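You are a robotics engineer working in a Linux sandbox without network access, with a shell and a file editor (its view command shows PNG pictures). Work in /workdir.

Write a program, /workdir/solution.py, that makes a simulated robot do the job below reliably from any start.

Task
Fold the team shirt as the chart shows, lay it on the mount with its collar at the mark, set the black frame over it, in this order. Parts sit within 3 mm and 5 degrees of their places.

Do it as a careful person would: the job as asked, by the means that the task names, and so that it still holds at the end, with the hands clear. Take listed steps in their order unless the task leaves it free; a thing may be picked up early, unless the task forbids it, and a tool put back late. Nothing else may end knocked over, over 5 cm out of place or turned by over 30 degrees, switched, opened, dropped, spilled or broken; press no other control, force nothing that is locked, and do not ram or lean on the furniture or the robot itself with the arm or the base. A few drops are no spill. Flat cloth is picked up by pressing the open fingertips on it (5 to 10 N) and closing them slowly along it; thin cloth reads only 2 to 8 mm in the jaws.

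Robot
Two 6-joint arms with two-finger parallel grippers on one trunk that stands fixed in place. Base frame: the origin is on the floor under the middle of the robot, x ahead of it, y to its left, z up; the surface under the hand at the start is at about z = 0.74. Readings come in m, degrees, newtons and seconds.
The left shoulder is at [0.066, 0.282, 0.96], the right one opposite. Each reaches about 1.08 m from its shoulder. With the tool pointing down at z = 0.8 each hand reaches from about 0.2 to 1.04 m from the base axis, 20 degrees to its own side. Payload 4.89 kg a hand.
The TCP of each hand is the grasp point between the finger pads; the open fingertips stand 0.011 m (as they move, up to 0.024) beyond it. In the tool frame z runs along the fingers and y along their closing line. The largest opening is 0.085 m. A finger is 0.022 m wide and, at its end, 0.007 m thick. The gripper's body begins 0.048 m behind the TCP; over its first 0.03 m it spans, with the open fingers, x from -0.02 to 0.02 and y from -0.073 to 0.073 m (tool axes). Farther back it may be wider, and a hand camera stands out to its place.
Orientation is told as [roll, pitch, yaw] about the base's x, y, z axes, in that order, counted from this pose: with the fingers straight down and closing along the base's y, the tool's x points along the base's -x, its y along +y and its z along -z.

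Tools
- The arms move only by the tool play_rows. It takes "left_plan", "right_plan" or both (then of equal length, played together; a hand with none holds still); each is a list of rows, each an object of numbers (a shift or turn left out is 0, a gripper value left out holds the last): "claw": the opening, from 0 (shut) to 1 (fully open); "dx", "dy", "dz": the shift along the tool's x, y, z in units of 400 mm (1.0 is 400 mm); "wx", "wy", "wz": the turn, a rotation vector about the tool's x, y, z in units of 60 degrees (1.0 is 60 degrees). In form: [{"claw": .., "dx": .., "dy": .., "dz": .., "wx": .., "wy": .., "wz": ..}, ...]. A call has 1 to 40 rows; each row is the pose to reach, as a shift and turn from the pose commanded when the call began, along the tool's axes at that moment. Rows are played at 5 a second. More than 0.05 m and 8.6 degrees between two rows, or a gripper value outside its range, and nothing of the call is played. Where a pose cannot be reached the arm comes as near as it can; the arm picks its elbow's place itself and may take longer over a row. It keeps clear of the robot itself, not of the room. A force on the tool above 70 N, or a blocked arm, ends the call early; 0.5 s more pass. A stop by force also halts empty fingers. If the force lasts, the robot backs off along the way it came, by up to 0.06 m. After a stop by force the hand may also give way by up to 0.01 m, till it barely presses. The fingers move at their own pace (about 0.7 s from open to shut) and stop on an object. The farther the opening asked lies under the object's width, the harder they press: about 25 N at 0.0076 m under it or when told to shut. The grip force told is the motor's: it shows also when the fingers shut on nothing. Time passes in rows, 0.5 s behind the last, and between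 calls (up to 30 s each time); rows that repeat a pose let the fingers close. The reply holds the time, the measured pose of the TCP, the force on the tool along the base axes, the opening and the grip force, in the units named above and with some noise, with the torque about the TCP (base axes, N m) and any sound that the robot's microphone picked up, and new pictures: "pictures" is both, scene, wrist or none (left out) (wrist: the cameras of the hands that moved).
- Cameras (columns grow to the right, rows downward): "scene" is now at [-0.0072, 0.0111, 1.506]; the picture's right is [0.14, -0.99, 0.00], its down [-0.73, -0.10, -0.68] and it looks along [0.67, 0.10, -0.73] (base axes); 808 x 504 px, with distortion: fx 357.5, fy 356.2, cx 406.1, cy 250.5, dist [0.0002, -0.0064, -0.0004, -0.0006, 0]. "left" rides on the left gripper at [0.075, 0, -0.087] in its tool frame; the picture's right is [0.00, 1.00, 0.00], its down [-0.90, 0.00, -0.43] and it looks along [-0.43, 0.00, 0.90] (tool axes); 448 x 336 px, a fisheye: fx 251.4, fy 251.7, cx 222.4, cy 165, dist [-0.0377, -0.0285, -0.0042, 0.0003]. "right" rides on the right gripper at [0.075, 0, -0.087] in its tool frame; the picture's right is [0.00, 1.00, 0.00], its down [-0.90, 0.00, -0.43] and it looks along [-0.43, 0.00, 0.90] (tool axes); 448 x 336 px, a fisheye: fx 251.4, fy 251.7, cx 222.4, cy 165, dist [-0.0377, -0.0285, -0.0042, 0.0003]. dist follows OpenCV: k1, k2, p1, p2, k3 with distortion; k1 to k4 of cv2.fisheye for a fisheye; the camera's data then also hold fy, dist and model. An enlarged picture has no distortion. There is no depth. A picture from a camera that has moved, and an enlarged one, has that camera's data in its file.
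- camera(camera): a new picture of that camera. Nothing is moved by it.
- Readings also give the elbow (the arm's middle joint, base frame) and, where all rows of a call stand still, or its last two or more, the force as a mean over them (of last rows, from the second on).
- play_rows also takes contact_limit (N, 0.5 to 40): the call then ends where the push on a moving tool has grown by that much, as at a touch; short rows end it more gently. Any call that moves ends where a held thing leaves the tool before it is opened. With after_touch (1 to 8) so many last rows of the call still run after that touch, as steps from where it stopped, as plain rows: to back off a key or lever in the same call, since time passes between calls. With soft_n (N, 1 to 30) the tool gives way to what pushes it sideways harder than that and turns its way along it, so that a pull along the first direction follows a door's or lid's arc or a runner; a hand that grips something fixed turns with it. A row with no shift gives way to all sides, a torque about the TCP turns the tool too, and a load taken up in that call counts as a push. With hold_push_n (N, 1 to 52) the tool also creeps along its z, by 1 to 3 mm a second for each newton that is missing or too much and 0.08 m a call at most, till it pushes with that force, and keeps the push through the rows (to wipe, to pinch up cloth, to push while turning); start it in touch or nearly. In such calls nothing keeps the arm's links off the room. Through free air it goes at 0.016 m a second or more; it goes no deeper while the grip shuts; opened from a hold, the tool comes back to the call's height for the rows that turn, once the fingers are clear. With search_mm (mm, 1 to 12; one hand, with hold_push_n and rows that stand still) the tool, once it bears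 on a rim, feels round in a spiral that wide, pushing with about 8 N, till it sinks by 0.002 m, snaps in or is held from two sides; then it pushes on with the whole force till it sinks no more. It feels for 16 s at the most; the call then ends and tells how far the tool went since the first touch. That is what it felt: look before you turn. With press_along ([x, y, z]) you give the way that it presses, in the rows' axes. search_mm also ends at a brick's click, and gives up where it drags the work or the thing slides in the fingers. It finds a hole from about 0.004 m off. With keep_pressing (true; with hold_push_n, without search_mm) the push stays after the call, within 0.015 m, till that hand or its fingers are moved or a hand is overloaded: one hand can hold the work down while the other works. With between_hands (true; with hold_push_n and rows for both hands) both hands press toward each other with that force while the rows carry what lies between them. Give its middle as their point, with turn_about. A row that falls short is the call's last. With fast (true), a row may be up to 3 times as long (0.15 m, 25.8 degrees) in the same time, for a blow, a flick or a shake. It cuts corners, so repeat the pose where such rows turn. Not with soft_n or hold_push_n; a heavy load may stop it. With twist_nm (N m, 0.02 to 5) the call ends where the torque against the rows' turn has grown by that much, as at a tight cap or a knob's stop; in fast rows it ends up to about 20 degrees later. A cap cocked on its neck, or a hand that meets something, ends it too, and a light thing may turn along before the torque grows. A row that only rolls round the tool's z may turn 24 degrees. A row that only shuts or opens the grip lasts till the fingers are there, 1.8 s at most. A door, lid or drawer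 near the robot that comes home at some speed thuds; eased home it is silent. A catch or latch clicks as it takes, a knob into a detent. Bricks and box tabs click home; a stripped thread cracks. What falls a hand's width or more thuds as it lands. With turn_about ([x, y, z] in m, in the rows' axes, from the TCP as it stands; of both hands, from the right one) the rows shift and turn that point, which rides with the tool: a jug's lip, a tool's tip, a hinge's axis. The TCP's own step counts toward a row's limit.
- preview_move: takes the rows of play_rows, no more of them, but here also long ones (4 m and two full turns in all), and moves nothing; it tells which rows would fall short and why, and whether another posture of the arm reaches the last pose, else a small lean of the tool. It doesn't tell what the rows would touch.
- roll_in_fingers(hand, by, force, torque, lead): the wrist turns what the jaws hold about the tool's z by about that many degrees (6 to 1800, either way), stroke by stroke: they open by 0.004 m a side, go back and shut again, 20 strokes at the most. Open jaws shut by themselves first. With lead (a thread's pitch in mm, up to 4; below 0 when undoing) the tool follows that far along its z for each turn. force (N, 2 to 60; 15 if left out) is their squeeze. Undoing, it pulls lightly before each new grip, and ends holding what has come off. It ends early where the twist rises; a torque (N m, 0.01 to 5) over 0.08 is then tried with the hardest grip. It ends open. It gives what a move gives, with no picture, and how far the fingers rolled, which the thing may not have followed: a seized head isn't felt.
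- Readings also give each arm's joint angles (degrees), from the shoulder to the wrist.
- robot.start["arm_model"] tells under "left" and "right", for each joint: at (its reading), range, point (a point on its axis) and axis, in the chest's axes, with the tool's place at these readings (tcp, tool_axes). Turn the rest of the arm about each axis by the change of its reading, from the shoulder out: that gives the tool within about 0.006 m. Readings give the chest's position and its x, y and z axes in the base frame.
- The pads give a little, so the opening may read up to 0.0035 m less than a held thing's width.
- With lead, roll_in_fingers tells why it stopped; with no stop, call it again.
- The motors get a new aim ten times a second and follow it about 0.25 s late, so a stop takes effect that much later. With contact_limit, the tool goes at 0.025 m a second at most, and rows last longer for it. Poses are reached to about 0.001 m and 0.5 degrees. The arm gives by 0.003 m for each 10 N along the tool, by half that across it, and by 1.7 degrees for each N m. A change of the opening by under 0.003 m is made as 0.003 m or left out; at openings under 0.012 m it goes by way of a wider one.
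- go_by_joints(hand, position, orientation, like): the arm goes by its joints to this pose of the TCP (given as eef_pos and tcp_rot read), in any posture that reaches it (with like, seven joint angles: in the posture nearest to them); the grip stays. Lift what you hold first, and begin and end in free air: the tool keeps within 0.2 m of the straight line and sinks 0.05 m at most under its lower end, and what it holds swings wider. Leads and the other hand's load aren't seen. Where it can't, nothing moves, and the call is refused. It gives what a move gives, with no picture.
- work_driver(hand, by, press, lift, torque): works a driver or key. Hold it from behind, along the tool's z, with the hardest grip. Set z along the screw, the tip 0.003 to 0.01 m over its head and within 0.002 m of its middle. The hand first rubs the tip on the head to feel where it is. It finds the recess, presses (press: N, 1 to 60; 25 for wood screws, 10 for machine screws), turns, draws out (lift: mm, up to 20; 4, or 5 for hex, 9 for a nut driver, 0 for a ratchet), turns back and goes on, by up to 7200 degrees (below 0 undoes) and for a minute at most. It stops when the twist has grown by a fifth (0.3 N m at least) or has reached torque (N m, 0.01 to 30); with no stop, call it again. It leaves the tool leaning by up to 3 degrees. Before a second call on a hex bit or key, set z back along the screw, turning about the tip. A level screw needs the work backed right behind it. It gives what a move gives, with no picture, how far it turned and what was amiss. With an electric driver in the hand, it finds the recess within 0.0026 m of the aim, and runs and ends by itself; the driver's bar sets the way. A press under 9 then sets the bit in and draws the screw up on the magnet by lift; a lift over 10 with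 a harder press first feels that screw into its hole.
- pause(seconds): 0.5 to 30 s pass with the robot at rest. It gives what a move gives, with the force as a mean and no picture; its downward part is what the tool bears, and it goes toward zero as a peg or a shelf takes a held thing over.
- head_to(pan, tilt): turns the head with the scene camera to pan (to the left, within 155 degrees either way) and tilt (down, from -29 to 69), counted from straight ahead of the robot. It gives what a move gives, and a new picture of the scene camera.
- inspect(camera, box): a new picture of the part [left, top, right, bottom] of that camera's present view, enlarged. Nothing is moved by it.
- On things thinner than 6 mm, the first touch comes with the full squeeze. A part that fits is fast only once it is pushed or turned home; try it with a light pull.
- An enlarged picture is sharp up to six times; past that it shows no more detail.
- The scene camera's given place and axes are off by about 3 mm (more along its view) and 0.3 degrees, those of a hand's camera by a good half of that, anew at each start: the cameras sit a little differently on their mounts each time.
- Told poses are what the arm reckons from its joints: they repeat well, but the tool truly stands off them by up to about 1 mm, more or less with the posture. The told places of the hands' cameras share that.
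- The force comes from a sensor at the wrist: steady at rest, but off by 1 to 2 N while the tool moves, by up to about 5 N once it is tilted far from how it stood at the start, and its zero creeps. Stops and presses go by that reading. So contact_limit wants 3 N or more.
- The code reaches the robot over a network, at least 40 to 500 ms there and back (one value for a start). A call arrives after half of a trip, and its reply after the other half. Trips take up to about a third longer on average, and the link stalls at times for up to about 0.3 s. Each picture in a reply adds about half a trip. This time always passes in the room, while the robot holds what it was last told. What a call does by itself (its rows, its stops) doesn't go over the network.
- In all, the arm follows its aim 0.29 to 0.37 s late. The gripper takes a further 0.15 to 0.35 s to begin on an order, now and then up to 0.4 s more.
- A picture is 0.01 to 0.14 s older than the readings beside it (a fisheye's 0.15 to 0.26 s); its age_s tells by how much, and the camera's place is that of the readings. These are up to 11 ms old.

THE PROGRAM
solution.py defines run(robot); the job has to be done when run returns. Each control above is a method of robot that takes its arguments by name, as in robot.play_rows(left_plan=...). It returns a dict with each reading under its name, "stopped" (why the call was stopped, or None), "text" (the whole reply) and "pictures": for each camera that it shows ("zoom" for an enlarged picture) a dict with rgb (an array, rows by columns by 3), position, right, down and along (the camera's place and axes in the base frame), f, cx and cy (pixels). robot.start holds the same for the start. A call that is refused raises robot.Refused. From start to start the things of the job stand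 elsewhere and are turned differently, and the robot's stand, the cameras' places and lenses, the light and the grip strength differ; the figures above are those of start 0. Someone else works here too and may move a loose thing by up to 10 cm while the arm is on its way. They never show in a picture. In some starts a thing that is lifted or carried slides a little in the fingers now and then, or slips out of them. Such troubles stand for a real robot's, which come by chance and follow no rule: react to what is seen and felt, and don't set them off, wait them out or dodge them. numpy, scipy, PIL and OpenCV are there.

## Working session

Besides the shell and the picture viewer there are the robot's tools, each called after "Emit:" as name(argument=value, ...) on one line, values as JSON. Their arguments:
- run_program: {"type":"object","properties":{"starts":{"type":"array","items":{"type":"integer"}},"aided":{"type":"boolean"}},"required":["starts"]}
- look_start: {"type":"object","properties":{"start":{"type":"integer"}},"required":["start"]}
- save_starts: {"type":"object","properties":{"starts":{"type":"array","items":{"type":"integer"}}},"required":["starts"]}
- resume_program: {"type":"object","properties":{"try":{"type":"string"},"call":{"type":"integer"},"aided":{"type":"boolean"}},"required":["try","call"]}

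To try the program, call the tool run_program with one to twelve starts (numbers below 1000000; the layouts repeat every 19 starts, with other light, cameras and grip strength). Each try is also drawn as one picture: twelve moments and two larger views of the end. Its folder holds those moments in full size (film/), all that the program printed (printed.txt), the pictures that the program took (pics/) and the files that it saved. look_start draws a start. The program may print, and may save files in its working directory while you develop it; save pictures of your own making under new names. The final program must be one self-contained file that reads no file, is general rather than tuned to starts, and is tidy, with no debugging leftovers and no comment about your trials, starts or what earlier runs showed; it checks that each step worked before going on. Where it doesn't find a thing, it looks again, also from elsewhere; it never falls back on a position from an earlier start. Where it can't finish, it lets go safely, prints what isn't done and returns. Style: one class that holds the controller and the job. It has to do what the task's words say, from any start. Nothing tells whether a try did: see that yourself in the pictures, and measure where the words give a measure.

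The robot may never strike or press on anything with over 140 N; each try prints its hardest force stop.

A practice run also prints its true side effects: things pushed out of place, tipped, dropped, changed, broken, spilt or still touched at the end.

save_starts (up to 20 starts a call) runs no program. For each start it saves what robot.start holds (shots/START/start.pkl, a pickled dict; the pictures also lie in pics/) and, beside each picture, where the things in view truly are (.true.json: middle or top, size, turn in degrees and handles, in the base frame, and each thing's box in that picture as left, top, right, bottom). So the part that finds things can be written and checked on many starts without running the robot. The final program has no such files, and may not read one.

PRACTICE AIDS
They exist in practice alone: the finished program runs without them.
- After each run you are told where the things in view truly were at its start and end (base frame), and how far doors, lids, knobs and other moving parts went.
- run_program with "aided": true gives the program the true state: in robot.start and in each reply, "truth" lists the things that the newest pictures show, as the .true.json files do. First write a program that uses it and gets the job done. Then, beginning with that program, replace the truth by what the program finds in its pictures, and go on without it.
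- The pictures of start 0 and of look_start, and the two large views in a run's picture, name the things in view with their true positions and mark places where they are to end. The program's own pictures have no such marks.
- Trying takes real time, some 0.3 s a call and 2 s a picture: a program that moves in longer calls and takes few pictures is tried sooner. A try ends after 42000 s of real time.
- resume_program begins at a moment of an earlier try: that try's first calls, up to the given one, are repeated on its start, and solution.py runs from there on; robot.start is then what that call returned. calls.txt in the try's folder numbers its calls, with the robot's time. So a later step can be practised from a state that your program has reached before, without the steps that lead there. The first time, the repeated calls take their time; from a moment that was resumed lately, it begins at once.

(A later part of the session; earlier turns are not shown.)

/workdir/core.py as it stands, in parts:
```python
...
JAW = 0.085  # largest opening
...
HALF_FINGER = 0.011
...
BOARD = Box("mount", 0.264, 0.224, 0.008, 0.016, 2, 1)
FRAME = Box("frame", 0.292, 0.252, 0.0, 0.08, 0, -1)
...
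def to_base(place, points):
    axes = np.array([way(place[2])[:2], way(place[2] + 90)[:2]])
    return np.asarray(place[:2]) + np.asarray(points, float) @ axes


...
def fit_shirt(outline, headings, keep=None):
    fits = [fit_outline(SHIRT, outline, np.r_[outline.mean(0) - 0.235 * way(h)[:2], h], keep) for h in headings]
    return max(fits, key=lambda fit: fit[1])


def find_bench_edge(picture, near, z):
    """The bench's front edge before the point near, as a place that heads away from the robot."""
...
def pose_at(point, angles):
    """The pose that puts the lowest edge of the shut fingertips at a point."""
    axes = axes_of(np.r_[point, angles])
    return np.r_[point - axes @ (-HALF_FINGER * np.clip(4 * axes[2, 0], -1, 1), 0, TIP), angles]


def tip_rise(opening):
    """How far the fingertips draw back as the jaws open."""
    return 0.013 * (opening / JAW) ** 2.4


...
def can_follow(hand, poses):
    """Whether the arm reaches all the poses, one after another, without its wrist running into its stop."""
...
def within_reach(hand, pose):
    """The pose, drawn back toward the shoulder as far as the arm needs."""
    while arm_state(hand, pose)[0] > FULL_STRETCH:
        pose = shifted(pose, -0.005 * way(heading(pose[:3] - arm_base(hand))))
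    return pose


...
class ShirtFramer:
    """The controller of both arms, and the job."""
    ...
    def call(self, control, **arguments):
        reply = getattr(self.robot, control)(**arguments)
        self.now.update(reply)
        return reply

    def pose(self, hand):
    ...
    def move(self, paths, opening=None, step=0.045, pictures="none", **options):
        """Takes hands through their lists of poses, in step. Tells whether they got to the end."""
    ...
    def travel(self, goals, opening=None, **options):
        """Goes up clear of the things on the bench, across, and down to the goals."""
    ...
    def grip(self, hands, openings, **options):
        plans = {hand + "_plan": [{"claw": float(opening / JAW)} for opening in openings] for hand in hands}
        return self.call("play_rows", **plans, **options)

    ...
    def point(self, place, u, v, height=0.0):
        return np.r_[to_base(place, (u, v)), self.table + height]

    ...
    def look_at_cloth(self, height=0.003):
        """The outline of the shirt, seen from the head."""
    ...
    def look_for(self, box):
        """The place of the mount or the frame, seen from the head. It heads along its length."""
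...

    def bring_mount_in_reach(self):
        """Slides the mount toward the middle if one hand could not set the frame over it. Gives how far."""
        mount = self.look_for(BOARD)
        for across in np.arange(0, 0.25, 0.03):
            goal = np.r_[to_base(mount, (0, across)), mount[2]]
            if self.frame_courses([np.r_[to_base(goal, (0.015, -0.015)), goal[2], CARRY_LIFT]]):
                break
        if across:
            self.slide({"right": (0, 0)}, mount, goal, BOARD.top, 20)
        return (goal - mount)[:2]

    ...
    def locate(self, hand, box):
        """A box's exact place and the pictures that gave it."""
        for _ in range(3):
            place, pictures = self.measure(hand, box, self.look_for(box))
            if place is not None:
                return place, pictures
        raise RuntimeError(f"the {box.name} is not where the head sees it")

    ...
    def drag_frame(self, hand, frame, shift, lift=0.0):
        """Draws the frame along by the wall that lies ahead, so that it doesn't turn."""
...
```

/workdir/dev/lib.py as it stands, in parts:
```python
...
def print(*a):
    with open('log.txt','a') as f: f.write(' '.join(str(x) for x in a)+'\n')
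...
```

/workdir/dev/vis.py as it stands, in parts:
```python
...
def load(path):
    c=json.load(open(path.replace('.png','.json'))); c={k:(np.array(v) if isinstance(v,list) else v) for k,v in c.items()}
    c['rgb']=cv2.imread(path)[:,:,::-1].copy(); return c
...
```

```bash
cd /workdir && cat shots/0/pics/000_scene.true.json | tr -d ' \n' | head -c 1800; echo; grep -h 'slide<bring' runs/012_*/log.txt | cut -c1-200 | head; for s in 69 76 79 95 96; do echo == $s; grep TRUTH runs/012_start$s/log.txt | tail -n +5; grep -E 'carry<fold_hem|grip<pinch<take' runs/012_start$s/log.txt | tail -3 | cut -c1-230; done
```

```text
{"time_s":0.0,"things":[{"name":"redteamshirt","centre":[0.732,0.012,0.742],"corners":[[0.847,-0.24,0.743],[0.845,0.265,0.743],[0.499,0.178,0.742],[0.5,-0.155,0.742]],"top_z":0.748,"own_corners":[[0.499,0.178,0.742],[0.5,-0.155,0.742],[0.847,-0.24,0.743],[0.845,0.265,0.743]],"lies_open":1.0,"neck":[0.934,0.013,0.742],"box":[362,196,527,317]},{"name":"blackboxframe","centre":[0.742,0.494,0.78],"size":[0.252,0.292,0.08],"yaw":-162.0,"tilt":0,"foot_top_z":[0.74,0.82],"box":[220,179,334,262]},{"name":"shirtmount","centre":[0.656,-0.415,0.748],"size":[0.252,0.292,0.016],"yaw":-93.0,"tilt":0,"foot_top_z":[0.74,0.756],"box":[545,235,663,335]}]}
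== 69
   TRUTH {'centre':[0.735,-0.031,0.748],'top_z':0.775,'own_corners':[[0.962,-0.006,0.759],[0.943,-0.041,0.768],[0.619,0.006,0.768],[0.638,-0.061,0.76]],'lies_open':0.48,'neck':[0.542,-0.035,0.724]}
   TRUTH {'centre':[0.644,-0.036,0.752],'top_z':0.776,'own_corners':[[0.537,-0.007,0.718],[0.544,-0.066,0.729],[0.608,0.011,0.755],[0.643,-0.069,0.754]],'lies_open':0.26,'neck':[0.553,-0.041,0.724]}
   TRUTH {'centre':[0.786,-0.424,0.775],'top_z':0.804,'own_corners':[[0.883,-0.372,0.758],[0.856,-0.438,0.761],[0.825,-0.361,0.784],[0.826,-0.449,0.776]],'lies_open':0.25,'neck':[0.896,-0.441,0.769]}
#60 play_rows grip<pinch<take t=148.3 wall=1824 | l [0.9702,0.0509,0.8217] r[-0.2,-28.0,-72.0] F[-0.8,-0.2,1.0] w0.0281 g0.1 | r [0.971,-0.1049,0.8214] r[0.2,-27.9,78.0] F[-0.4,-0.9,-0.3] w0.0281 g0.1
#62 play_rows grip<pinch<take t=152.3 wall=1897 | l [0.9549,0.0556,0.7706] r[0.4,-28.2,-71.8] F[-0.4,-0.5,6.3] w0.0032 g21.2 | r [0.9581,-0.0859,0.7696] r[-0.5,-28.3,78.4] F[-2.7,-0.2,6.2] w0.0028 g21.8
#63 play_rows carry<fold_hem<dev t=156.1 wall=1961 | l [0.5471,0.0338,0.7849] r[-0.2,0.0,-101.9] F[0.7,-1.6,1.4] w0.0032 g21.4 | r [0.5486,-0.106,0.7835] r[0.3,-0.1,108.0] F[-0.1,1.7,-0.2] w0.0028 g21.4
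== 76
   TRUTH {'centre':[0.685,0.016,0.749],'top_z':0.783,'own_corners':[[0.906,0.017,0.752],[0.914,-0.038,0.753],[0.588,0.073,0.762],[0.567,0.025,0.767]],'lies_open':0.48,'neck':[0.483,0.015,0.742]}
   TRUTH {'centre':[0.596,0.023,0.754],'top_z':0.779,'own_corners':[[0.489,0.06,0.761],[0.466,-0.008,0.749],[0.592,0.084,0.756],[0.57,0.024,0.761]],'lies_open':0.25,'neck':[0.493,0.015,0.742]}
   TRUTH {'centre':[0.609,-0.405,0.775],'top_z':0.822,'own_corners':[[0.683,-0.359,0.758],[0.71,-0.445,0.761],[0.622,-0.337,0.78],[0.631,-0.398,0.78]],'lies_open':0.23,'neck':[0.727,-0.435,0.763]}
#60 play_rows grip<pinch<take t=143.8 wall=1630 | l [0.9184,0.0616,0.8214] r[0.0,-15.8,-94.4] F[0.0,0.0,0.3] w0.028 g0.0 | r [0.9231,-0.0863,0.8179] r[0.0,-7.8,85.7] F[-0.3,-0.2,0.2] w0.028 g0.0
#62 play_rows grip<pinch<take t=147.8 wall=1699 | l [0.9078,0.0623,0.7692] r[0.1,-16.3,-94.0] F[-1.2,0.4,7.1] w0.0024 g26.5 | r [0.9019,-0.0735,0.7683] r[-0.1,-7.8,85.7] F[-1.8,0.3,7.5] w0.0028 g26.6
#63 play_rows carry<fold_hem<dev t=151.6 wall=1786 | l [0.5007,0.0981,0.7824] r[0.1,0.2,-94.5] F[0.8,-0.3,0.5] w0.0024 g26.2 | r [0.494,-0.0448,0.7831] r[-0.1,-0.4,85.6] F[-0.2,0.7,0.5] w0.0028 g27.0
== 79
   TRUTH {'centre':[0.667,-0.008,0.747],'top_z':0.763,'own_corners':[[0.895,-0.005,0.753],[0.887,-0.048,0.755],[0.557,0.052,0.762],[0.562,-0.068,0.758]],'lies_open':0.49,'neck':[0.466,0.02,0.742]}
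   TRUTH {'centre':[0.575,0.0,0.752],'top_z':0.78,'own_corners':[[0.453,0.03,0.742],[0.447,-0.029,0.742],[0.566,0.059,0.755],[0.57,-0.066,0.756]],'lies_open':0.26,'neck':[0.478,0.023,0.741]}
   TRUTH {'centre':[0.582,-0.402,0.773],'top_z':0.811,'own_corners':[[0.659,-0.384,0.759],[0.675,-0.489,0.771],[0.594,-0.343,0.766],[0.623,-0.454,0.771]],'lies_open':0.24,'neck':[0.691,-0.396,0.76]}
#60 play_rows grip<pinch<take t=148.3 wall=1946 | l [0.8986,0.053,0.8172] r[0.0,-3.8,-93.6] F[0.0,0.7,-0.2] w0.0275 g0.0 | r [0.9014,-0.0919,0.8175] r[0.1,0.0,86.2] F[0.1,-0.6,0.0] w0.0281 g0.2
#62 play_rows grip<pinch<take t=152.0 wall=1992 | l [0.8954,0.0472,0.7688] r[-0.1,-4.3,-93.6] F[-2.0,0.2,7.8] w0.0027 g31.0 | r [0.8807,-0.0905,0.7677] r[-0.1,-0.3,86.2] F[-0.4,0.6,7.4] w0.0032 g30.9
#63 play_rows carry<fold_hem<dev t=155.8 wall=2082 | l [0.4887,0.077,0.7824] r[0.2,0.1,-93.6] F[-0.2,0.0,0.8] w0.0027 g30.6 | r [0.4726,-0.066,0.7825] r[0.0,0.3,86.6] F[0.8,0.8,0.5] w0.0032 g30.3
== 95
   TRUTH {'centre':[0.681,-0.002,0.748],'top_z':0.772,'own_corners':[[0.896,-0.004,0.752],[0.904,-0.05,0.762],[0.584,0.056,0.758],[0.551,-0.007,0.745]],'lies_open':0.5,'neck':[0.481,-0.003,0.742]}
   TRUTH {'centre':[0.584,0.005,0.753],'top_z':0.78,'own_corners':[[0.464,0.003,0.746],[0.458,-0.04,0.742],[0.584,0.063,0.752],[0.558,-0.002,0.744]],'lies_open':0.26,'neck':[0.49,0.002,0.742]}
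   TRUTH {'centre':[0.62,-0.407,0.773],'top_z':0.799,'own_corners':[[0.73,-0.403,0.764],[0.71,-0.481,0.763],[0.629,-0.347,0.775],[0.685,-0.418,0.784]],'lies_open':0.26,'neck':[0.719,-0.441,0.76]}
#60 play_rows grip<pinch<take t=142.0 wall=2001 | l [0.8982,0.0589,0.8197] r[0.1,0.2,-91.5] F[0.1,0.3,0.0] w0.0284 g0.0 | r [0.9019,-0.085,0.8175] r[-0.1,0.0,88.4] F[-0.2,0.1,0.1] w0.0284 g0.0
#62 play_rows grip<pinch<take t=146.0 wall=2057 | l [0.9005,0.0559,0.7678] r[0.0,-0.2,-91.5] F[-2.4,-0.1,7.4] w0.0036 g31.2 | r [0.9024,-0.0808,0.7691] r[0.2,-0.2,88.4] F[-2.2,-0.6,7.1] w0.0033 g30.8
#63 play_rows carry<fold_hem<dev t=149.9 wall=2168 | l [0.4952,0.068,0.7817] r[0.1,-0.2,-91.5] F[-0.5,-0.7,1.1] w0.0033 g30.6 | r [0.4947,-0.0724,0.7828] r[0.0,-0.1,88.8] F[-0.2,0.1,1.0] w0.0026 g31.2
== 96
   TRUTH {'centre':[0.717,-0.071,0.747],'top_z':0.767,'own_corners':[[0.941,-0.07,0.75],[0.932,-0.113,0.757],[0.618,-0.004,0.759],[0.614,-0.126,0.756]],'lies_open':0.5,'neck':[0.516,-0.051,0.742]}
   TRUTH {'centre':[0.63,-0.066,0.753],'top_z':0.779,'own_corners':[[0.515,-0.014,0.742],[0.503,-0.149,0.742],[0.633,-0.003,0.756],[0.625,-0.125,0.754]],'lies_open':0.28,'neck':[0.532,-0.046,0.742]}
   TRUTH {'centre':[0.671,-0.505,0.772],'top_z':0.807,'own_corners':[[0.732,-0.391,0.766],[0.743,-0.535,0.758],[0.778,-0.61,0.757],[0.696,-0.537,0.79]],'lies_open':0.31,'neck':[0.755,-0.476,0.759]}
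#62 play_rows grip<pinch<take t=160.9 wall=2014 | l [0.946,-0.0106,0.769] r[0.5,-32.5,-70.7] F[-1.0,-0.2,6.9] w0.0017 g39.7
#63 play_rows grip<pinch<take t=163.6 wall=2093 | r [0.9328,-0.1572,0.7677] r[-0.1,-8.3,71.2] F[-2.2,0.6,7.8] w0.0025 g39.1
#64 play_rows carry<fold_hem<dev t=167.5 wall=2177 | l [0.5388,0.0099,0.7849] r[-0.3,0.0,-100.0] F[0.3,0.2,0.8] w0.0017 g39.8 | r [0.5238,-0.1389,0.7828] r[0.1,0.2,101.9] F[0.8,0.2,0.0] w0.0025 g40.2
```

```bash
cd /workdir && cp core.py dev/core_012.py
python3 - <<'E'
import pickle,json,numpy as np
L=pickle.load(open('dev/lay.pkl','rb'))
L=[list(l) for l in L]
L[11][3]=np.array([.738,-.62,-96.]); L[15][3]=np.array([.826,-.30,-83.])
pickle.dump(L,open('dev/lay.pkl','wb'))
from core import *
def hinged(yaw,tilt,pitch): return Rotation.from_euler("ZXY",[yaw,tilt,pitch],degrees=True).as_euler("xyz",degrees=True)
for hi,lo in ((35,30),(55,30),(55,15),(30,0)):
  print('tilt',hi,lo)
  for p in (0,-16,-28):
    out=[]
    for i,(b,s,f,m) in enumerate(L):
        m=m+(0,0,90)
        for a in np.arange(0,.6,.01):
            g=np.r_[to_base(m,(0,a)),m[2]]
            P=[pose_at(np.r_[to_base(g,(u,.066)),.756+h],hinged(m[2]-90,t,p)) for u,h,t in((.12,.26,hi),(.12,.22,hi),(0,.13,(hi+lo)/2),(-.095,.012,lo))]
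            if can_follow('left',P): break
        out.append(f'{i}:{a:.2f}/{g[1]:.2f}')
    print(p,' '.join(out))
E
```

```text
tilt 35 30
0 0:0.11/-0.31 1:0.24/-0.26 2:0.23/-0.25 3:0.09/-0.32 4:0.09/-0.23 5:0.09/-0.26 6:0.10/-0.29 7:0.06/-0.26 8:0.07/-0.23 9:0.12/-0.29 10:0.09/-0.26 11:0.46/-0.16 12:0.27/-0.16 13:0.21/-0.32 14:0.16/-0.21 15:0.15/-0.15 16:0.15/-0.28 17:0.15/-0.29 18:0.26/-0.24
-16 0:0.06/-0.36 1:0.18/-0.32 2:0.17/-0.31 3:0.03/-0.38 4:0.03/-0.29 5:0.04/-0.31 6:0.04/-0.35 7:0.01/-0.31 8:0.01/-0.29 9:0.07/-0.34 10:0.04/-0.31 11:0.40/-0.22 12:0.21/-0.22 13:0.15/-0.38 14:0.10/-0.27 15:0.10/-0.20 16:0.09/-0.34 17:0.09/-0.35 18:0.21/-0.29
-28 0:0.02/-0.40 1:0.15/-0.35 2:0.13/-0.35 3:0.00/-0.41 4:0.00/-0.32 5:0.00/-0.35 6:0.00/-0.39 7:0.00/-0.32 8:0.00/-0.30 9:0.03/-0.38 10:0.00/-0.35 11:0.37/-0.25 12:0.17/-0.26 13:0.11/-0.42 14:0.06/-0.31 15:0.06/-0.24 16:0.05/-0.38 17:0.05/-0.39 18:0.17/-0.33
tilt 55 30
0 0:0.05/-0.37 1:0.17/-0.33 2:0.16/-0.32 3:0.03/-0.38 4:0.03/-0.29 5:0.03/-0.32 6:0.04/-0.35 7:0.01/-0.31 8:0.01/-0.29 9:0.06/-0.35 10:0.04/-0.31 11:0.37/-0.25 12:0.19/-0.24 13:0.16/-0.37 14:0.10/-0.27 15:0.09/-0.21 16:0.09/-0.34 17:0.08/-0.36 18:0.20/-0.30
-16 0:0.00/-0.41 1:0.12/-0.38 2:0.11/-0.37 3:0.00/-0.41 4:0.00/-0.32 5:0.00/-0.35 6:0.00/-0.39 7:0.00/-0.32 8:0.00/-0.30 9:0.01/-0.40 10:0.00/-0.35 11:0.32/-0.30 12:0.15/-0.28 13:0.11/-0.42 14:0.05/-0.32 15:0.04/-0.26 16:0.04/-0.39 17:0.03/-0.41 18:0.15/-0.35
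-28 0:0.00/-0.41 1:0.09/-0.41 2:0.08/-0.40 3:0.00/-0.41 4:0.00/-0.32 5:0.00/-0.35 6:0.00/-0.39 7:0.00/-0.32 8:0.00/-0.30 9:0.00/-0.41 10:0.00/-0.35 11:0.29/-0.33 12:0.12/-0.31 13:0.08/-0.45 14:0.02/-0.35 15:0.01/-0.29 16:0.01/-0.42 17:0.00/-0.44 18:0.12/-0.38
tilt 55 15
0 0:0.05/-0.37 1:0.17/-0.33 2:0.16/-0.32 3:0.03/-0.38 4:0.03/-0.29 5:0.03/-0.32 6:0.04/-0.35 7:0.01/-0.31 8:0.01/-0.29 9:0.06/-0.35 10:0.04/-0.31 11:0.37/-0.25 12:0.19/-0.24 13:0.16/-0.37 14:0.10/-0.27 15:0.09/-0.21 16:0.09/-0.34 17:0.08/-0.36 18:0.20/-0.30
-16 0:0.00/-0.41 1:0.12/-0.38 2:0.11/-0.37 3:0.00/-0.41 4:0.00/-0.32 5:0.00/-0.35 6:0.00/-0.39 7:0.00/-0.32 8:0.00/-0.30 9:0.01/-0.40 10:0.00/-0.35 11:0.32/-0.30 12:0.15/-0.28 13:0.11/-0.42 14:0.05/-0.32 15:0.04/-0.26 16:0.04/-0.39 17:0.03/-0.41 18:0.15/-0.35
-28 0:0.00/-0.41 1:0.09/-0.41 2:0.08/-0.40 3:0.00/-0.41 4:0.00/-0.32 5:0.00/-0.35 6:0.00/-0.39 7:0.00/-0.32 8:0.00/-0.30 9:0.00/-0.41 10:0.00/-0.35 11:0.29/-0.33 12:0.12/-0.31 13:0.08/-0.45 14:0.02/-0.35 15:0.01/-0.29 16:0.01/-0.42 17:0.00/-0.44 18:0.12/-0.38
tilt 30 0
0 0:0.14/-0.28 1:0.27/-0.23 2:0.25/-0.23 3:0.11/-0.30 4:0.11/-0.21 5:0.12/-0.23 6:0.12/-0.27 7:0.08/-0.24 8:0.09/-0.21 9:0.15/-0.26 10:0.11/-0.24 11:0.50/-0.12 12:0.29/-0.14 13:0.23/-0.30 14:0.18/-0.19 15:0.18/-0.12 16:0.17/-0.26 17:0.17/-0.27 18:0.29/-0.21
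-16 0:0.08/-0.34 1:0.21/-0.29 2:0.19/-0.29 3:0.05/-0.36 4:0.05/-0.27 5:0.06/-0.29 6:0.06/-0.33 7:0.03/-0.29 8:0.03/-0.27 9:0.09/-0.32 10:0.05/-0.30 11:0.44/-0.18 12:0.24/-0.19 13:0.17/-0.36 14:0.12/-0.25 15:0.12/-0.18 16:0.12/-0.31 17:0.12/-0.32 18:0.23/-0.27
-28 0:0.04/-0.38 1:0.17/-0.33 2:0.15/-0.33 3:0.01/-0.40 4:0.01/-0.31 5:0.02/-0.33 6:0.02/-0.37 7:0.00/-0.32 8:0.00/-0.30 9:0.05/-0.36 10:0.01/-0.34 11:0.40/-0.22 12:0.19/-0.24 13:0.13/-0.40 14:0.08/-0.29 15:0.08/-0.22 16:0.07/-0.36 17:0.07/-0.37 18:0.19/-0.31
```

```bash
cd /workdir && grep -E 'drag_frame|carry_frame|unclasp' runs/012_start76/log.txt | cut -c1-250 | head -20
python3 - <<'E'
import re
s=open('core.py').read()
s=s.replace('''    def bring_mount_in_reach(self):''','''    def push_mount(self, mount, across):
        """Pushes the mount to the left or right by its base, with both open fingertips."""
        side = np.sign(across)
        touch = -side * (FRAME.width / 2 + HALF_FINGER)
        poses = [pose_at(self.point(mount, 0, touch + v, height - tip_rise(0.08)), (0, 0, mount[2] + 90))
                 for v, height in ((-side * 0.01, 0.03), (-side * 0.01, 0.0025), (across, 0.0025), (across - side * 0.01, 0.03))]
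        self.travel({"right": poses[0]}, 0.08)
        if self.move({"right": poses[1:2]}, step=0.01, contact_limit=5):
            self.move({"right": poses[2:]}, step=0.015)

    def bring_mount_in_reach(self):''')
open('core.py','w').write(s)
h=open('dev/hooks.py').read()
h=h.replace("""    return r
ShirtFramer.call = call""","""    if r.get('pictures') and control != 'inspect':
        for t in r.get('truth', []):
            if 'team' not in t['name']:
                key = str([t['name'][-5:], t['centre'], t['yaw'], t['tilt']]).replace(' ', '')
                if SEEN.get(t['name']) != key: SEEN[t['name']] = key; print('   THING', key)
    return r
SEEN = {}
ShirtFramer.call = call""")
open('dev/hooks.py','w').write(h)
E
cat > dev/x3.py <<'E'
def dev(robot):
    j = ShirtFramer(robot)
    shirt, _ = fit_shirt(j.look_at_cloth(), range(0, 360, 45))
    j.bench = find_bench_edge(j.scene, to_base(shirt, (0.22, 0)), j.table)
    def shots(place):
        for yaw in (90, -90):
            j.travel({'left': within_reach('left', np.r_[j.point(place, 0, 0, .36), 0, 0, yaw])})
            j.grip(['left'], [JAW], pictures="wrist")
    f = j.look_for(FRAME); shots(f)
    j.drag_frame('left', f, np.array([-.03, .02]))
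    f = j.look_for(FRAME); shots(f)
    m, _ = j.locate('right', BOARD); j.push_mount(m, -.04)
    m, _ = j.locate('right', BOARD); j.push_mount(m, .06)
    m, _ = j.locate('right', BOARD)
E
./mk x3
```

```text
#96 play_rows travel<clasp<drag_frame t=240.2 wall=2312 | l [0.7132,0.347,0.8691] r[0.1,0.2,18.2] F[0.1,0.2,0.3] w0.0448 g0.0
#97 play_rows clasp<drag_frame<set_frame t=242.5 wall=2313 | l [0.7133,0.3457,0.8314] r[0.1,0.1,18.2] F[0.2,0.4,0.4] w0.0448 g0.1
#98 play_rows grip<clasp<drag_frame t=244.7 wall=2315 | l [0.7133,0.3455,0.8314] r[0.0,0.1,17.8] F[0.4,-1.5,0.1] w0.0132 g26.8
#99 play_rows drag_frame<set_frame<dev t=249.6 wall=2320 | l [0.6367,-0.1362,0.8284] r[0.3,-0.1,18.5] F[0.6,1.9,-0.3] w0.0128 g26.7
#100 play_rows grip<unclasp<drag_frame t=251.2 wall=2322 | l [0.6367,-0.1365,0.8294] r[0.3,-0.1,18.5] F[0.2,0.5,-0.6] w0.0448 g0.2
#101 play_rows unclasp<drag_frame<set_frame t=252.4 wall=2322 | l [0.6365,-0.1363,0.8794] r[0.3,-0.1,18.5] F[0.2,0.3,-0.4] w0.0448 g0.1
#114 play_rows travel<clasp<carry_frame t=296.6 wall=2356 | l [0.6758,0.1722,0.8706] r[0.0,0.2,18.7] F[0.4,0.1,-0.2] w0.0448 g0.1 | r [0.6513,-0.1323,0.8709] r[-0.1,0.0,18.3] F[-0.6,-0.1,0.1] w0.0452 g0.1
#115 play_rows clasp<carry_frame<set_frame t=299.0 wall=2358 | l [0.6762,0.1721,0.8302] r[-0.1,0.1,18.7] F[0.5,0.6,0.3] w0.0448 g0.1 | r [0.6508,-0.1325,0.8318] r[-0.1,0.0,18.8] F[-1.2,0.3,0.2] w0.0452 g0.1
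#116 play_rows grip<clasp<carry_frame t=301.2 wall=2361 | l [0.6764,0.1711,0.831] r[-0.1,0.1,18.7] F[-0.4,-2.3,0.4] w0.0128 g26.5 | r [0.6508,-0.1321,0.8318] r[0.0,0.0,18.7] F[-0.9,2.4,0.4] w0.0128 g26.7
#117 play_rows carry<carry_frame<set_frame t=309.7 wall=2468 | l [0.5176,-0.3461,0.8925] r[-0.3,-0.4,87.1] F[5.5,-1.8,-2.2] w0.0128 g26.8 | r [0.7904,-0.4812,0.8934] r[0.1,-0.1,87.2] F[-5.5,2.3,-2.9] w0.0128 g27.2
#118 play_rows carry<carry_frame<set_frame t=311.1 wall=2499 | l [0.5182,-0.3469,0.8531] r[-0.1,0.0,87.3] F[7.2,-2.5,-3.0] w0.0128 g26.8 | r [0.7916,-0.4807,0.8536] r[0.2,0.0,87.4] F[-7.2,2.3,-2.2] w0.0128 g26.5
#119 play_rows carry_frame<set_frame<dev t=313.0 wall=2535 STOP stopped in row 5 (right hand): the force on the tool changed by as much as was asked; the commanded pose now lies on the row's line,as far along as t ODD ['stopped in row 5 (right hand):
#120 play_rows grip<unclasp<carry_frame t=316.1 wall=2552 | l [0.519,-0.3472,0.8387] r[-0.2,0.1,87.2] F[0.1,0.2,0.1] w0.0448 g0.1 | r [0.792,-0.4819,0.8397] r[0.1,-0.1,87.2] F[-0.2,0.0,0.6] w0.0448 g0.1
#121 play_rows unclasp<carry_frame<set_frame t=317.3 wall=2553 | l [0.5166,-0.3473,0.8894] r[0.2,0.1,86.7] F[0.2,0.6,-0.4] w0.0448 g0.1 | r [0.7927,-0.481,0.8901] r[-0.4,-0.1,86.7] F[-0.5,0.0,0.0] w0.0448 g0.1
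```

Emit:
run_program(starts=[20,21,23,26,27,28,29,32,33,35,49,50], aided=true)

```text
start 20: the program ran to its end; ended at 133 s after 45 calls; force stops 0; side effects: none; picture: runs/013_start20/film.png
truly, at the start (base frame, m): red team shirt middle [0.781, -0.074, 0.742], its own corners (two of the hem, then the upper outer ends) [[0.557, 0.103, 0.742], [0.542, -0.23, 0.742], [0.885, -0.331, 0.743], [0.907, 0.173, 0.743]], the middle of its top edge [0.983, -0.083, 0.742], 100% lying open; black box frame middle [0.775, 0.411, 0.78], turned -169.0 degrees; shirt mount middle [0.686, -0.497, 0.748], turned -95.0 degrees; shirt chart middle [1.045, -0.481, 0.873], turned -95.0 degrees
truly, at the end (base frame, m): red team shirt middle [0.781, -0.074, 0.742], its own corners (two of the hem, then the upper outer ends) [[0.557, 0.103, 0.742], [0.542, -0.23, 0.742], [0.885, -0.331, 0.743], [0.907, 0.173, 0.743]], the middle of its top edge [0.983, -0.083, 0.742], 100% lying open; black box frame middle [0.756, 0.434, 0.78], turned -169.0 degrees; shirt mount middle [0.686, -0.476, 0.748], turned -95.0 degrees; shirt chart middle [1.045, -0.481, 0.873], turned -95.0 degrees
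truly, parts that move: white mailer left inner wall turns from 90 (shut) to 0 (open) degrees: -0 at the start, -0 to -0 on the way, -0 at the end

start 21: the program ran to its end; ended at 136 s after 45 calls; force stops 0; side effects: none; picture: runs/013_start21/film.png
truly, at the start (base frame, m): red team shirt middle [0.766, -0.05, 0.742], its own corners (two of the hem, then the upper outer ends) [[0.526, 0.104, 0.742], [0.544, -0.229, 0.742], [0.895, -0.296, 0.743], [0.867, 0.208, 0.743]], the middle of its top edge [0.969, -0.039, 0.742], 100% lying open; black box frame middle [0.699, 0.374, 0.78], turned 94.0 degrees; shirt mount middle [0.713, -0.481, 0.748], turned -90.0 degrees; shirt chart middle [1.04, -0.422, 0.873], turned -90.0 degrees
truly, at the end (base frame, m): red team shirt middle [0.766, -0.05, 0.742], its own corners (two of the hem, then the upper outer ends) [[0.526, 0.104, 0.742], [0.544, -0.229, 0.742], [0.895, -0.296, 0.743], [0.867, 0.208, 0.743]], the middle of its top edge [0.969, -0.039, 0.742], 100% lying open; black box frame middle [0.682, 0.396, 0.78], turned 95.0 degrees; shirt mount middle [0.711, -0.46, 0.748], turned -90.0 degrees; shirt chart middle [1.04, -0.422, 0.873], turned -90.0 degrees
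truly, parts that move: white mailer left inner wall turns from 90 (shut) to 0 (open) degrees: -0 at the start, -0 to -0 on the way, -0 at the end; white mailer left wall top turns from 90 (shut) to 0 (open) degrees: -0 at the start, -0 to -0 on the way, -0 at the end; white mailer left outer wall turns from 90 (shut) to 0 (open) degrees: 0 at the start, 0 to 0 on the way, 0 at the end; white mailer left back ear turns from 90 (shut) to 0 (open) degrees: 0 at the start, 0 to 0 on the way, 0 at the end; white mailer left lid wing turns from 90 (shut) to 0 (open) degrees: 0 at the start, 0 to 0 on the way, 0 at the end

start 23: the program ran to its end; ended at 125 s after 45 calls; force stops 0; side effects: none; picture: runs/013_start23/film.png
truly, at the start (base frame, m): red team shirt middle [0.753, 0.114, 0.742], its own corners (two of the hem, then the upper outer ends) [[0.497, 0.239, 0.742], [0.553, -0.089, 0.742], [0.909, -0.116, 0.743], [0.824, 0.382, 0.743]], the middle of its top edge [0.953, 0.148, 0.742], 100% lying open; black box frame middle [0.629, 0.537, 0.78], turned -80.0 degrees; shirt mount middle [0.749, -0.32, 0.748], turned -83.0 degrees
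truly, at the end (base frame, m): red team shirt middle [0.753, 0.114, 0.742], its own corners (two of the hem, then the upper outer ends) [[0.497, 0.239, 0.742], [0.553, -0.089, 0.742], [0.909, -0.116, 0.743], [0.824, 0.382, 0.743]], the middle of its top edge [0.953, 0.148, 0.742], 100% lying open; black box frame middle [0.601, 0.568, 0.78], turned -79.0 degrees; shirt mount middle [0.745, -0.301, 0.748], turned -83.0 degrees; shirt chart middle [1.097, -0.236, 0.873], turned -82.0 degrees
truly, parts that move: white mailer left inner wall turns from 90 (shut) to 0 (open) degrees: -0 at the start, -0 to -0 on the way, -0 at the end; white mailer left wall top turns from 90 (shut) to 0 (open) degrees: -0 at the start, -0 to -0 on the way, -0 at the end; white mailer left outer wall turns from 90 (shut) to 0 (open) degrees: 0 at the start, 0 to 0 on the way, 0 at the end; white mailer left back ear turns from 90 (shut) to 0 (open) degrees: 0 at the start, 0 to 0 on the way, 0 at the end; white mailer left front ear turns from 90 (shut) to 0 (open) degrees: 0 at the start, 0 to 0 on the way, 0 at the end; white mailer left lid wing turns from 90 (shut) to 0 (open) degrees: 0 at the start, 0 to 0 on the way, 0 at the end

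start 26: the program ran to its end; ended at 104 s after 37 calls; force stops 0; side effects: none; picture: runs/013_start26/film.png
truly, at the start (base frame, m): red team shirt middle [0.725, 0.11, 0.742], its own corners (two of the hem, then the upper outer ends) [[0.469, 0.235, 0.742], [0.525, -0.093, 0.742], [0.881, -0.119, 0.743], [0.796, 0.378, 0.743]], the middle of its top edge [0.925, 0.144, 0.742], 100% lying open; black box frame middle [0.605, 0.569, 0.78], turned -118.0 degrees; shirt mount middle [0.722, -0.323, 0.748], turned -83.0 degrees
truly, at the end (base frame, m): red team shirt middle [0.725, 0.11, 0.742], its own corners (two of the hem, then the upper outer ends) [[0.469, 0.235, 0.742], [0.525, -0.093, 0.742], [0.881, -0.119, 0.743], [0.796, 0.378, 0.743]], the middle of its top edge [0.925, 0.144, 0.742], 100% lying open; black box frame middle [0.572, 0.591, 0.78], turned -117.0 degrees; shirt mount middle [0.722, -0.323, 0.748], turned -83.0 degrees; shirt chart middle [1.059, -0.218, 0.873], turned -87.0 degrees

start 27: the program ran to its end; ended at 119 s after 45 calls; force stops 0; side effects: none; picture: runs/013_start27/film.png
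truly, at the start (base frame, m): red team shirt middle [0.752, 0.13, 0.742], its own corners (two of the hem, then the upper outer ends) [[0.499, 0.26, 0.742], [0.548, -0.069, 0.742], [0.903, -0.103, 0.743], [0.828, 0.396, 0.743]], the middle of its top edge [0.953, 0.16, 0.742], 100% lying open; black box frame middle [0.721, 0.566, 0.78], turned 95.0 degrees; shirt mount middle [0.74, -0.304, 0.748], turned -84.0 degrees
truly, at the end (base frame, m): red team shirt middle [0.752, 0.13, 0.742], its own corners (two of the hem, then the upper outer ends) [[0.499, 0.26, 0.742], [0.548, -0.069, 0.742], [0.903, -0.103, 0.743], [0.828, 0.396, 0.743]], the middle of its top edge [0.953, 0.16, 0.742], 100% lying open; black box frame middle [0.69, 0.585, 0.78], turned 95.0 degrees; shirt mount middle [0.738, -0.286, 0.748], turned -84.0 degrees; shirt chart middle [1.091, -0.224, 0.873], turned -83.0 degrees
truly, parts that move: white mailer left inner wall turns from 90 (shut) to 0 (open) degrees: -0 at the start, -0 to -0 on the way, -0 at the end; white mailer left wall top turns from 90 (shut) to 0 (open) degrees: -0 at the start, -0 to -0 on the way, -0 at the end; white mailer left outer wall turns from 90 (shut) to 0 (open) degrees: 0 at the start, 0 to 0 on the way, 0 at the end; white mailer left back ear turns from 90 (shut) to 0 (open) degrees: 0 at the start, 0 to 0 on the way, 0 at the end; white mailer left front ear turns from 90 (shut) to 0 (open) degrees: 0 at the start, 0 to 0 on the way, 0 at the end; white mailer left lid wing turns from 90 (shut) to 0 (open) degrees: 0 at the start, 0 to 0 on the way, 0 at the end

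start 28: the program ran to its end; ended at 118 s after 45 calls; force stops 0; side effects: none; picture: runs/013_start28/film.png
truly, at the start (base frame, m): red team shirt middle [0.755, 0.017, 0.742], its own corners (two of the hem, then the upper outer ends) [[0.525, 0.185, 0.742], [0.522, -0.148, 0.742], [0.868, -0.236, 0.743], [0.872, 0.268, 0.743]], the middle of its top edge [0.958, 0.015, 0.742], 100% lying open; black box frame middle [0.72, 0.491, 0.78], turned 34.0 degrees; shirt mount middle [0.675, -0.409, 0.748], turned -93.0 degrees
truly, at the end (base frame, m): red team shirt middle [0.755, 0.017, 0.742], its own corners (two of the hem, then the upper outer ends) [[0.525, 0.185, 0.742], [0.522, -0.148, 0.742], [0.868, -0.236, 0.743], [0.872, 0.268, 0.743]], the middle of its top edge [0.958, 0.015, 0.742], 100% lying open; black box frame middle [0.693, 0.508, 0.78], turned 34.0 degrees; shirt mount middle [0.675, -0.39, 0.748], turned -94.0 degrees; shirt chart middle [1.034, -0.359, 0.873], turned -91.0 degrees
truly, parts that move: white mailer left inner wall turns from 90 (shut) to 0 (open) degrees: -0 at the start, -0 to -0 on the way, -0 at the end; white mailer left wall top turns from 90 (shut) to 0 (open) degrees: -0 at the start, -0 to -0 on the way, -0 at the end; white mailer left outer wall turns from 90 (shut) to 0 (open) degrees: 0 at the start, 0 to 0 on the way, 0 at the end; white mailer left back ear turns from 90 (shut) to 0 (open) degrees: 0 at the start, 0 to 0 on the way, 0 at the end; white mailer left lid wing turns from 90 (shut) to 0 (open) degrees: 0 at the start, 0 to 0 on the way, 0 at the end

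start 29: the program ran to its end; ended at 128 s after 44 calls; force stops 0; side effects: none; picture: runs/013_start29/film.png
truly, at the start (base frame, m): red team shirt middle [0.701, 0.08, 0.742], its own corners (two of the hem, then the upper outer ends) [[0.45, 0.216, 0.742], [0.491, -0.114, 0.742], [0.845, -0.157, 0.743], [0.783, 0.344, 0.743]], the middle of its top edge [0.902, 0.104, 0.742], 100% lying open; black box frame middle [0.649, 0.493, 0.78], turned -89.0 degrees; shirt mount middle [0.726, -0.349, 0.748], turned -83.0 degrees
truly, at the end (base frame, m): red team shirt middle [0.701, 0.08, 0.742], its own corners (two of the hem, then the upper outer ends) [[0.45, 0.216, 0.742], [0.491, -0.114, 0.742], [0.845, -0.157, 0.743], [0.783, 0.344, 0.743]], the middle of its top edge [0.902, 0.104, 0.742], 100% lying open; black box frame middle [0.705, 0.513, 0.78], turned -89.0 degrees; shirt mount middle [0.723, -0.331, 0.748], turned -83.0 degrees; shirt chart middle [1.083, -0.265, 0.873], turned -83.0 degrees
truly, parts that move: white mailer left inner wall turns from 90 (shut) to 0 (open) degrees: -0 at the start, -0 to -0 on the way, -0 at the end; white mailer left wall top turns from 90 (shut) to 0 (open) degrees: -0 at the start, -0 to -0 on the way, -0 at the end; white mailer left outer wall turns from 90 (shut) to 0 (open) degrees: 0 at the start, 0 to 0 on the way, 0 at the end; white mailer left back ear turns from 90 (shut) to 0 (open) degrees: 0 at the start, 0 to 0 on the way, 0 at the end; white mailer left front ear turns from 90 (shut) to 0 (open) degrees: 0 at the start, 0 to 0 on the way, 0 at the end; white mailer left lid wing turns from 90 (shut) to 0 (open) degrees: 0 at the start, 0 to 0 on the way,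 0 at the end

start 32: the program ran to its end; ended at 121 s after 45 calls; force stops 0; side effects: none; picture: runs/013_start32/film.png
truly, at the start (base frame, m): red team shirt middle [0.692, -0.099, 0.742], its own corners (two of the hem, then the upper outer ends) [[0.446, 0.047, 0.742], [0.475, -0.285, 0.742], [0.828, -0.341, 0.743], [0.784, 0.162, 0.743]], the middle of its top edge [0.894, -0.082, 0.742], 100% lying open; black box frame middle [0.656, 0.374, 0.78], turned 154.0 degrees; shirt mount middle [0.652, -0.531, 0.748], turned -88.0 degrees
truly, at the end (base frame, m): red team shirt middle [0.692, -0.099, 0.742], its own corners (two of the hem, then the upper outer ends) [[0.446, 0.047, 0.742], [0.475, -0.285, 0.742], [0.828, -0.341, 0.743], [0.784, 0.162, 0.743]], the middle of its top edge [0.894, -0.082, 0.742], 100% lying open; black box frame middle [0.637, 0.389, 0.78], turned 154.0 degrees; shirt mount middle [0.65, -0.512, 0.748], turned -88.0 degrees; brass clip middle [0.647, 0.699, 0.763], turned -88.0 degrees; shirt chart middle [1.012, -0.447, 0.873], turned -88.0 degrees
truly, parts that move: white mailer left back ear turns from 90 (shut) to 0 (open) degrees: 0 at the start, 0 to 0 on the way, 0 at the end; white mailer left lid wing turns from 90 (shut) to 0 (open) degrees: 0 at the start, 0 to 0 on the way, 0 at the end

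start 33: the program ran to its end; ended at 120 s after 45 calls; force stops 0; side effects: none; picture: runs/013_start33/film.png
truly, at the start (base frame, m): red team shirt middle [0.776, 0.06, 0.742], its own corners (two of the hem, then the upper outer ends) [[0.52, 0.187, 0.742], [0.574, -0.141, 0.742], [0.93, -0.17, 0.743], [0.848, 0.328, 0.743]], the middle of its top edge [0.976, 0.093, 0.742], 100% lying open; black box frame middle [0.722, 0.523, 0.78], turned 163.0 degrees; shirt mount middle [0.769, -0.373, 0.748], turned -84.0 degrees
truly, at the end (base frame, m): red team shirt middle [0.776, 0.06, 0.742], its own corners (two of the hem, then the upper outer ends) [[0.52, 0.187, 0.742], [0.574, -0.141, 0.742], [0.93, -0.17, 0.743], [0.848, 0.328, 0.743]], the middle of its top edge [0.976, 0.093, 0.742], 100% lying open; black box frame middle [0.694, 0.542, 0.78], turned 163.0 degrees; shirt mount middle [0.766, -0.353, 0.748], turned -84.0 degrees; shirt chart middle [1.11, -0.255, 0.873], turned -84.0 degrees
truly, parts that move: white mailer left inner wall turns from 90 (shut) to 0 (open) degrees: -0 at the start, -0 to -0 on the way, -0 at the end; white mailer left wall top turns from 90 (shut) to 0 (open) degrees: -0 at the start, -0 to -0 on the way, -0 at the end; white mailer left outer wall turns from 90 (shut) to 0 (open) degrees: 0 at the start, 0 to 0 on the way, 0 at the end; white mailer left back ear turns from 90 (shut) to 0 (open) degrees: 0 at the start, 0 to 0 on the way, 0 at the end; white mailer left front ear turns from 90 (shut) to 0 (open) degrees: 0 at the start, 0 to 0 on the way, 0 at the end; white mailer left lid wing turns from 90 (shut) to 0 (open) degrees: 0 at the start, 0 to 0 on the way, 0 at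 the end

start 35: the program ran to its end; ended at 124 s after 45 calls; force stops 0; side effects: none; picture: runs/013_start35/film.png
truly, at the start (base frame, m): red team shirt middle [0.746, -0.004, 0.742], its own corners (two of the hem, then the upper outer ends) [[0.512, 0.158, 0.742], [0.518, -0.175, 0.742], [0.866, -0.255, 0.743], [0.856, 0.25, 0.743]], the middle of its top edge [0.949, -0.001, 0.742], 100% lying open; black box frame middle [0.723, 0.458, 0.78], turned 29.0 degrees; shirt mount middle [0.678, -0.433, 0.748], turned -92.0 degrees
truly, at the end (base frame, m): red team shirt middle [0.746, -0.004, 0.742], its own corners (two of the hem, then the upper outer ends) [[0.512, 0.158, 0.742], [0.518, -0.175, 0.742], [0.866, -0.255, 0.743], [0.856, 0.25, 0.743]], the middle of its top edge [0.949, -0.001, 0.742], 100% lying open; black box frame middle [0.695, 0.475, 0.78], turned 29.0 degrees; shirt mount middle [0.676, -0.412, 0.748], turned -92.0 degrees; shirt chart middle [1.026, -0.397, 0.873], turned -91.0 degrees
truly, parts that move: white mailer left inner wall turns from 90 (shut) to 0 (open) degrees: -0 at the start, -0 to -0 on the way, -0 at the end; white mailer left wall top turns from 90 (shut) to 0 (open) degrees: -0 at the start, -0 to -0 on the way, -0 at the end; white mailer left outer wall turns from 90 (shut) to 0 (open) degrees: 0 at the start, 0 to 0 on the way, 0 at the end; white mailer left back ear turns from 90 (shut) to 0 (open) degrees: 0 at the start, 0 to 0 on the way, 0 at the end; white mailer left lid wing turns from 90 (shut) to 0 (open) degrees: 0 at the start, 0 to 0 on the way, 0 at the end

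start 49: the program ran to its end; ended at 120 s after 45 calls; force stops 0; side effects: none; picture: runs/013_start49/film.png
truly, at the start (base frame, m): red team shirt middle [0.834, -0.197, 0.742], its own corners (two of the hem, then the upper outer ends) [[0.61, -0.02, 0.742], [0.595, -0.353, 0.742], [0.937, -0.455, 0.743], [0.96, 0.05, 0.743]], the middle of its top edge [1.037, -0.207, 0.742], 100% lying open; black box frame middle [0.825, 0.264, 0.78], turned 164.0 degrees
truly, at the end (base frame, m): red team shirt middle [0.834, -0.197, 0.742], its own corners (two of the hem, then the upper outer ends) [[0.61, -0.02, 0.742], [0.595, -0.353, 0.742], [0.937, -0.455, 0.743], [0.96, 0.05, 0.743]], the middle of its top edge [1.037, -0.207, 0.742], 100% lying open; black box frame middle [0.797, 0.282, 0.78], turned 163.0 degrees; shirt mount middle [0.741, -0.601, 0.748], turned -97.0 degrees; shirt chart middle [1.088, -0.611, 0.873], turned -98.0 degrees

start 50: the program ran to its end; ended at 128 s after 45 calls; force stops 0; side effects: none; picture: runs/013_start50/film.png
truly, at the start (base frame, m): red team shirt middle [0.823, -0.032, 0.742], its own corners (two of the hem, then the upper outer ends) [[0.573, 0.108, 0.742], [0.611, -0.223, 0.742], [0.965, -0.269, 0.743], [0.908, 0.232, 0.743]], the middle of its top edge [1.024, -0.009, 0.742], 100% lying open; black box frame middle [0.821, 0.475, 0.78], turned -50.0 degrees; shirt mount middle [0.808, -0.428, 0.748], turned -87.0 degrees
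truly, at the end (base frame, m): red team shirt middle [0.823, -0.032, 0.742], its own corners (two of the hem, then the upper outer ends) [[0.573, 0.108, 0.742], [0.611, -0.223, 0.742], [0.965, -0.269, 0.743], [0.908, 0.232, 0.743]], the middle of its top edge [1.024, -0.009, 0.742], 100% lying open; black box frame middle [0.786, 0.494, 0.78], turned -51.0 degrees; shirt mount middle [0.805, -0.408, 0.748], turned -86.0 degrees; shirt chart middle [1.168, -0.345, 0.873], turned -86.0 degrees
truly, parts that move: white mailer left inner wall turns from 90 (shut) to 0 (open) degrees: -0 at the start, -0 to -0 on the way, -0 at the end; white mailer left wall top turns from 90 (shut) to 0 (open) degrees: -0 at the start, -0 to -0 on the way, -0 at the end; white mailer left outer wall turns from 90 (shut) to 0 (open) degrees: 0 at the start, 0 to 0 on the way, 0 at the end; white mailer left back ear turns from 90 (shut) to 0 (open) degrees: 0 at the start, 0 to 0 on the way, 0 at the end; white mailer left front ear turns from 90 (shut) to 0 (open) degrees: 0 at the start, 0 to 0 on the way, 0 at the end; white mailer left lid wing turns from 90 (shut) to 0 (open) degrees: 0 at the start, 0 to 0 on the way, 0 at the end
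```

```bash
cd /workdir && mkdir -p dev/keep && for d in runs/013_*; do mkdir -p dev/keep/$(basename $d); cp -r $d/pics $d/log.txt dev/keep/$(basename $d)/; done; ls runs/013_start29/pics | head -8; cut -c1-150 runs/013_start29/log.txt | sed -n 1,32p | grep -v TRUTH; tail -22 runs/013_start26/log.txt | grep -v '^#' | cut -c1-150; python3 dev/mont.py 4 400 13:20:left:0 13:21:left:0 13:23:left:1 13:26:left:0 13:27:left:1 13:28:left:0 13:29:left:0 13:32:left:1 13:33:left:0 13:49:left:0 13:26:right:0 13:26:right:1
```

```text
000_left.json
000_left.png
000_right.json
000_right.png
000_scene.json
000_scene.png
002_scene.json
002_scene.png
#1 play_rows travel<park<views t=3.5 wall=5 | l [0.4004,0.5603,1.0603] r[-0.1,0.0,0.1] F[0.1,-0.3,-0.2] w0.0851 g0.1 | r [0.4002,-0.5601,1.0599] r[0.1
#2 head_to views<look_at_cloth<dev t=4.8 wall=8
   THING ['frame',[0.649,0.493,0.78],-89.0,0]
#3 inspect zoom<look_at_cloth<dev t=None wall=10
#4 play_rows travel<park<views t=7.2 wall=12 | l [0.3994,0.5601,1.0602] r[0.0,0.0,0.1] F[0.1,-0.2,-0.1] w0.0851 g0.0 | r [0.4005,-0.5601,1.06] r[0.0,0
#5 head_to views<look_for<dev t=8.5 wall=14
   BOX frame radial [0.6539 0.4899 1.3437] 0.85
#6 play_rows travel<shots<dev t=13.4 wall=21 | l [0.654,0.4886,1.0995] r[0.0,-0.1,89.7] F[-0.9,0.0,0.2] w0.0851 g0.0
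#7 play_rows grip<shots<dev t=14.6 wall=23 | l [0.6539,0.4886,1.0995] r[-0.1,-0.1,89.6] F[-0.9,0.2,0.3] w0.0851 g0.0
#8 play_rows travel<shots<dev t=21.2 wall=31 | l [0.6541,0.4895,1.0999] r[-0.3,-0.2,-89.9] F[0.4,0.2,0.2] w0.0851 g0.0
#9 play_rows grip<shots<dev t=22.4 wall=33 | l [0.6541,0.4895,1.1] r[-0.3,-0.2,-89.9] F[-0.4,-0.1,-0.3] w0.0851 g0.1
#10 play_rows travel<clasp<drag_frame t=25.5 wall=38 | l [0.5125,0.5711,0.8702] r[0.1,0.0,-88.5] F[0.1,0.0,0.2] w0.0451 g0.1
#11 play_rows clasp<drag_frame<dev t=28.0 wall=42 | l [0.5119,0.5709,0.8313] r[0.1,-0.1,-88.9] F[-0.5,0.0,0.1] w0.0451 g0.0
#12 play_rows grip<clasp<drag_frame t=29.9 wall=46 | l [0.5119,0.5707,0.8312] r[0.1,-0.1,-88.9] F[-0.2,-0.2,0.3] w0.0 g33.3
#13 play_rows grip<unclasp<clasp t=31.9 wall=49 | l [0.5119,0.5707,0.8312] r[0.1,-0.1,-88.9] F[-0.1,-0.2,0.6] w0.0455 g0.0
#14 play_rows unclasp<clasp<drag_frame t=33.2 wall=51 | l [0.5121,0.571,0.882] r[0.2,-0.1,-88.9] F[-0.3,-0.3,-0.2] w0.0455 g0.0
#15 play_rows travel<park<views t=37.1 wall=57 | l [0.4002,0.559,1.0594] r[0.1,0.0,0.2] F[0.3,0.0,-0.5] w0.0455 g0.0 | r [0.3994,-0.5601,1.06] r[0.0,0
#16 head_to views<look_for<dev t=38.4 wall=59
   THING ['frame',[0.705,0.513,0.78],-89.0,0]
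   BOX frame radial [0.7101 0.5087 1.2101] 0.87
#17 play_rows travel<shots<dev t=43.3 wall=65 | l [0.7099,0.508,1.0999] r[0.1,-0.2,90.1] F[-0.4,-0.1,-0.2] w0.0455 g0.2
#18 play_rows grip<shots<dev t=45.0 wall=68 | l [0.7098,0.5082,1.0999] r[0.0,-0.2,90.1] F[-0.4,0.0,-0.2] w0.0851 g0.0
#19 play_rows travel<shots<dev t=51.7 wall=78 | l [0.7104,0.5092,1.0999] r[-0.2,-0.2,-90.0] F[-0.3,0.2,0.3] w0.0851 g0.1
#20 play_rows grip<shots<dev t=52.9 wall=79 | l [0.7104,0.5092,1.0999] r[-0.2,-0.2,-90.0] F[-0.6,0.0,-0.2] w0.0851 g0.0
#21 play_rows travel<park<views t=56.9 wall=85 | l [0.4,0.5602,1.0589] r[0.0,-0.3,0.0] F[0.1,-0.1,0.1] w0.0851 g0.1 | r [0.3997,-0.5599,1.0599] r[0.0,
#22 head_to views<look_for<locate t=58.1 wall=87
   BOX mount radial [ 0.7351 -0.3506  6.6616] 0.75
#23 play_rows travel<measure<locate t=63.1 wall=94 | r [0.7354,-0.3499,1.0357] r[-0.2,0.0,-90.2] F[-0.3,-0.2,0.6] w0.0851 g0.1
#24 play_rows grip<measure<locate t=64.3 wall=96 | r [0.7353,-0.3502,1.0359] r[-0.2,0.0,-90.2] F[-0.7,-0.4,0.2] w0.0851 g0.1
   THING ['mount',[0.726,-0.349,0.748],-83.0,0]
   THING ['chart',[1.083,-0.265,0.873],-83.0,0]
   BOX mount fisheye [  0.7441  -0.3584 -83.2023] 0.45
   BOX mount radial [  0.7373  -0.3401 -82.9443] 0.66
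   BOX mount fisheye [  0.7436  -0.3438 -83.45  ] 0.51
   BOX mount fisheye [  0.7442  -0.3584 -83.1492] 0.45
Traceback (most recent call last):
  File "solution.py", line 834, in run
    try: dev(robot)
         ~~~^^^^^^^
  File "solution.py", line 850, in dev
    m, _ = j.locate('right', BOARD); j.push_mount(m, -.04)
           ~~~~~~~~^^^^^^^^^^^^^^^^
  File "solution.py", line 742, in locate
    raise RuntimeError(f"the {box.name} is not where the head sees it")
RuntimeError: the mount is not where the head sees it
```

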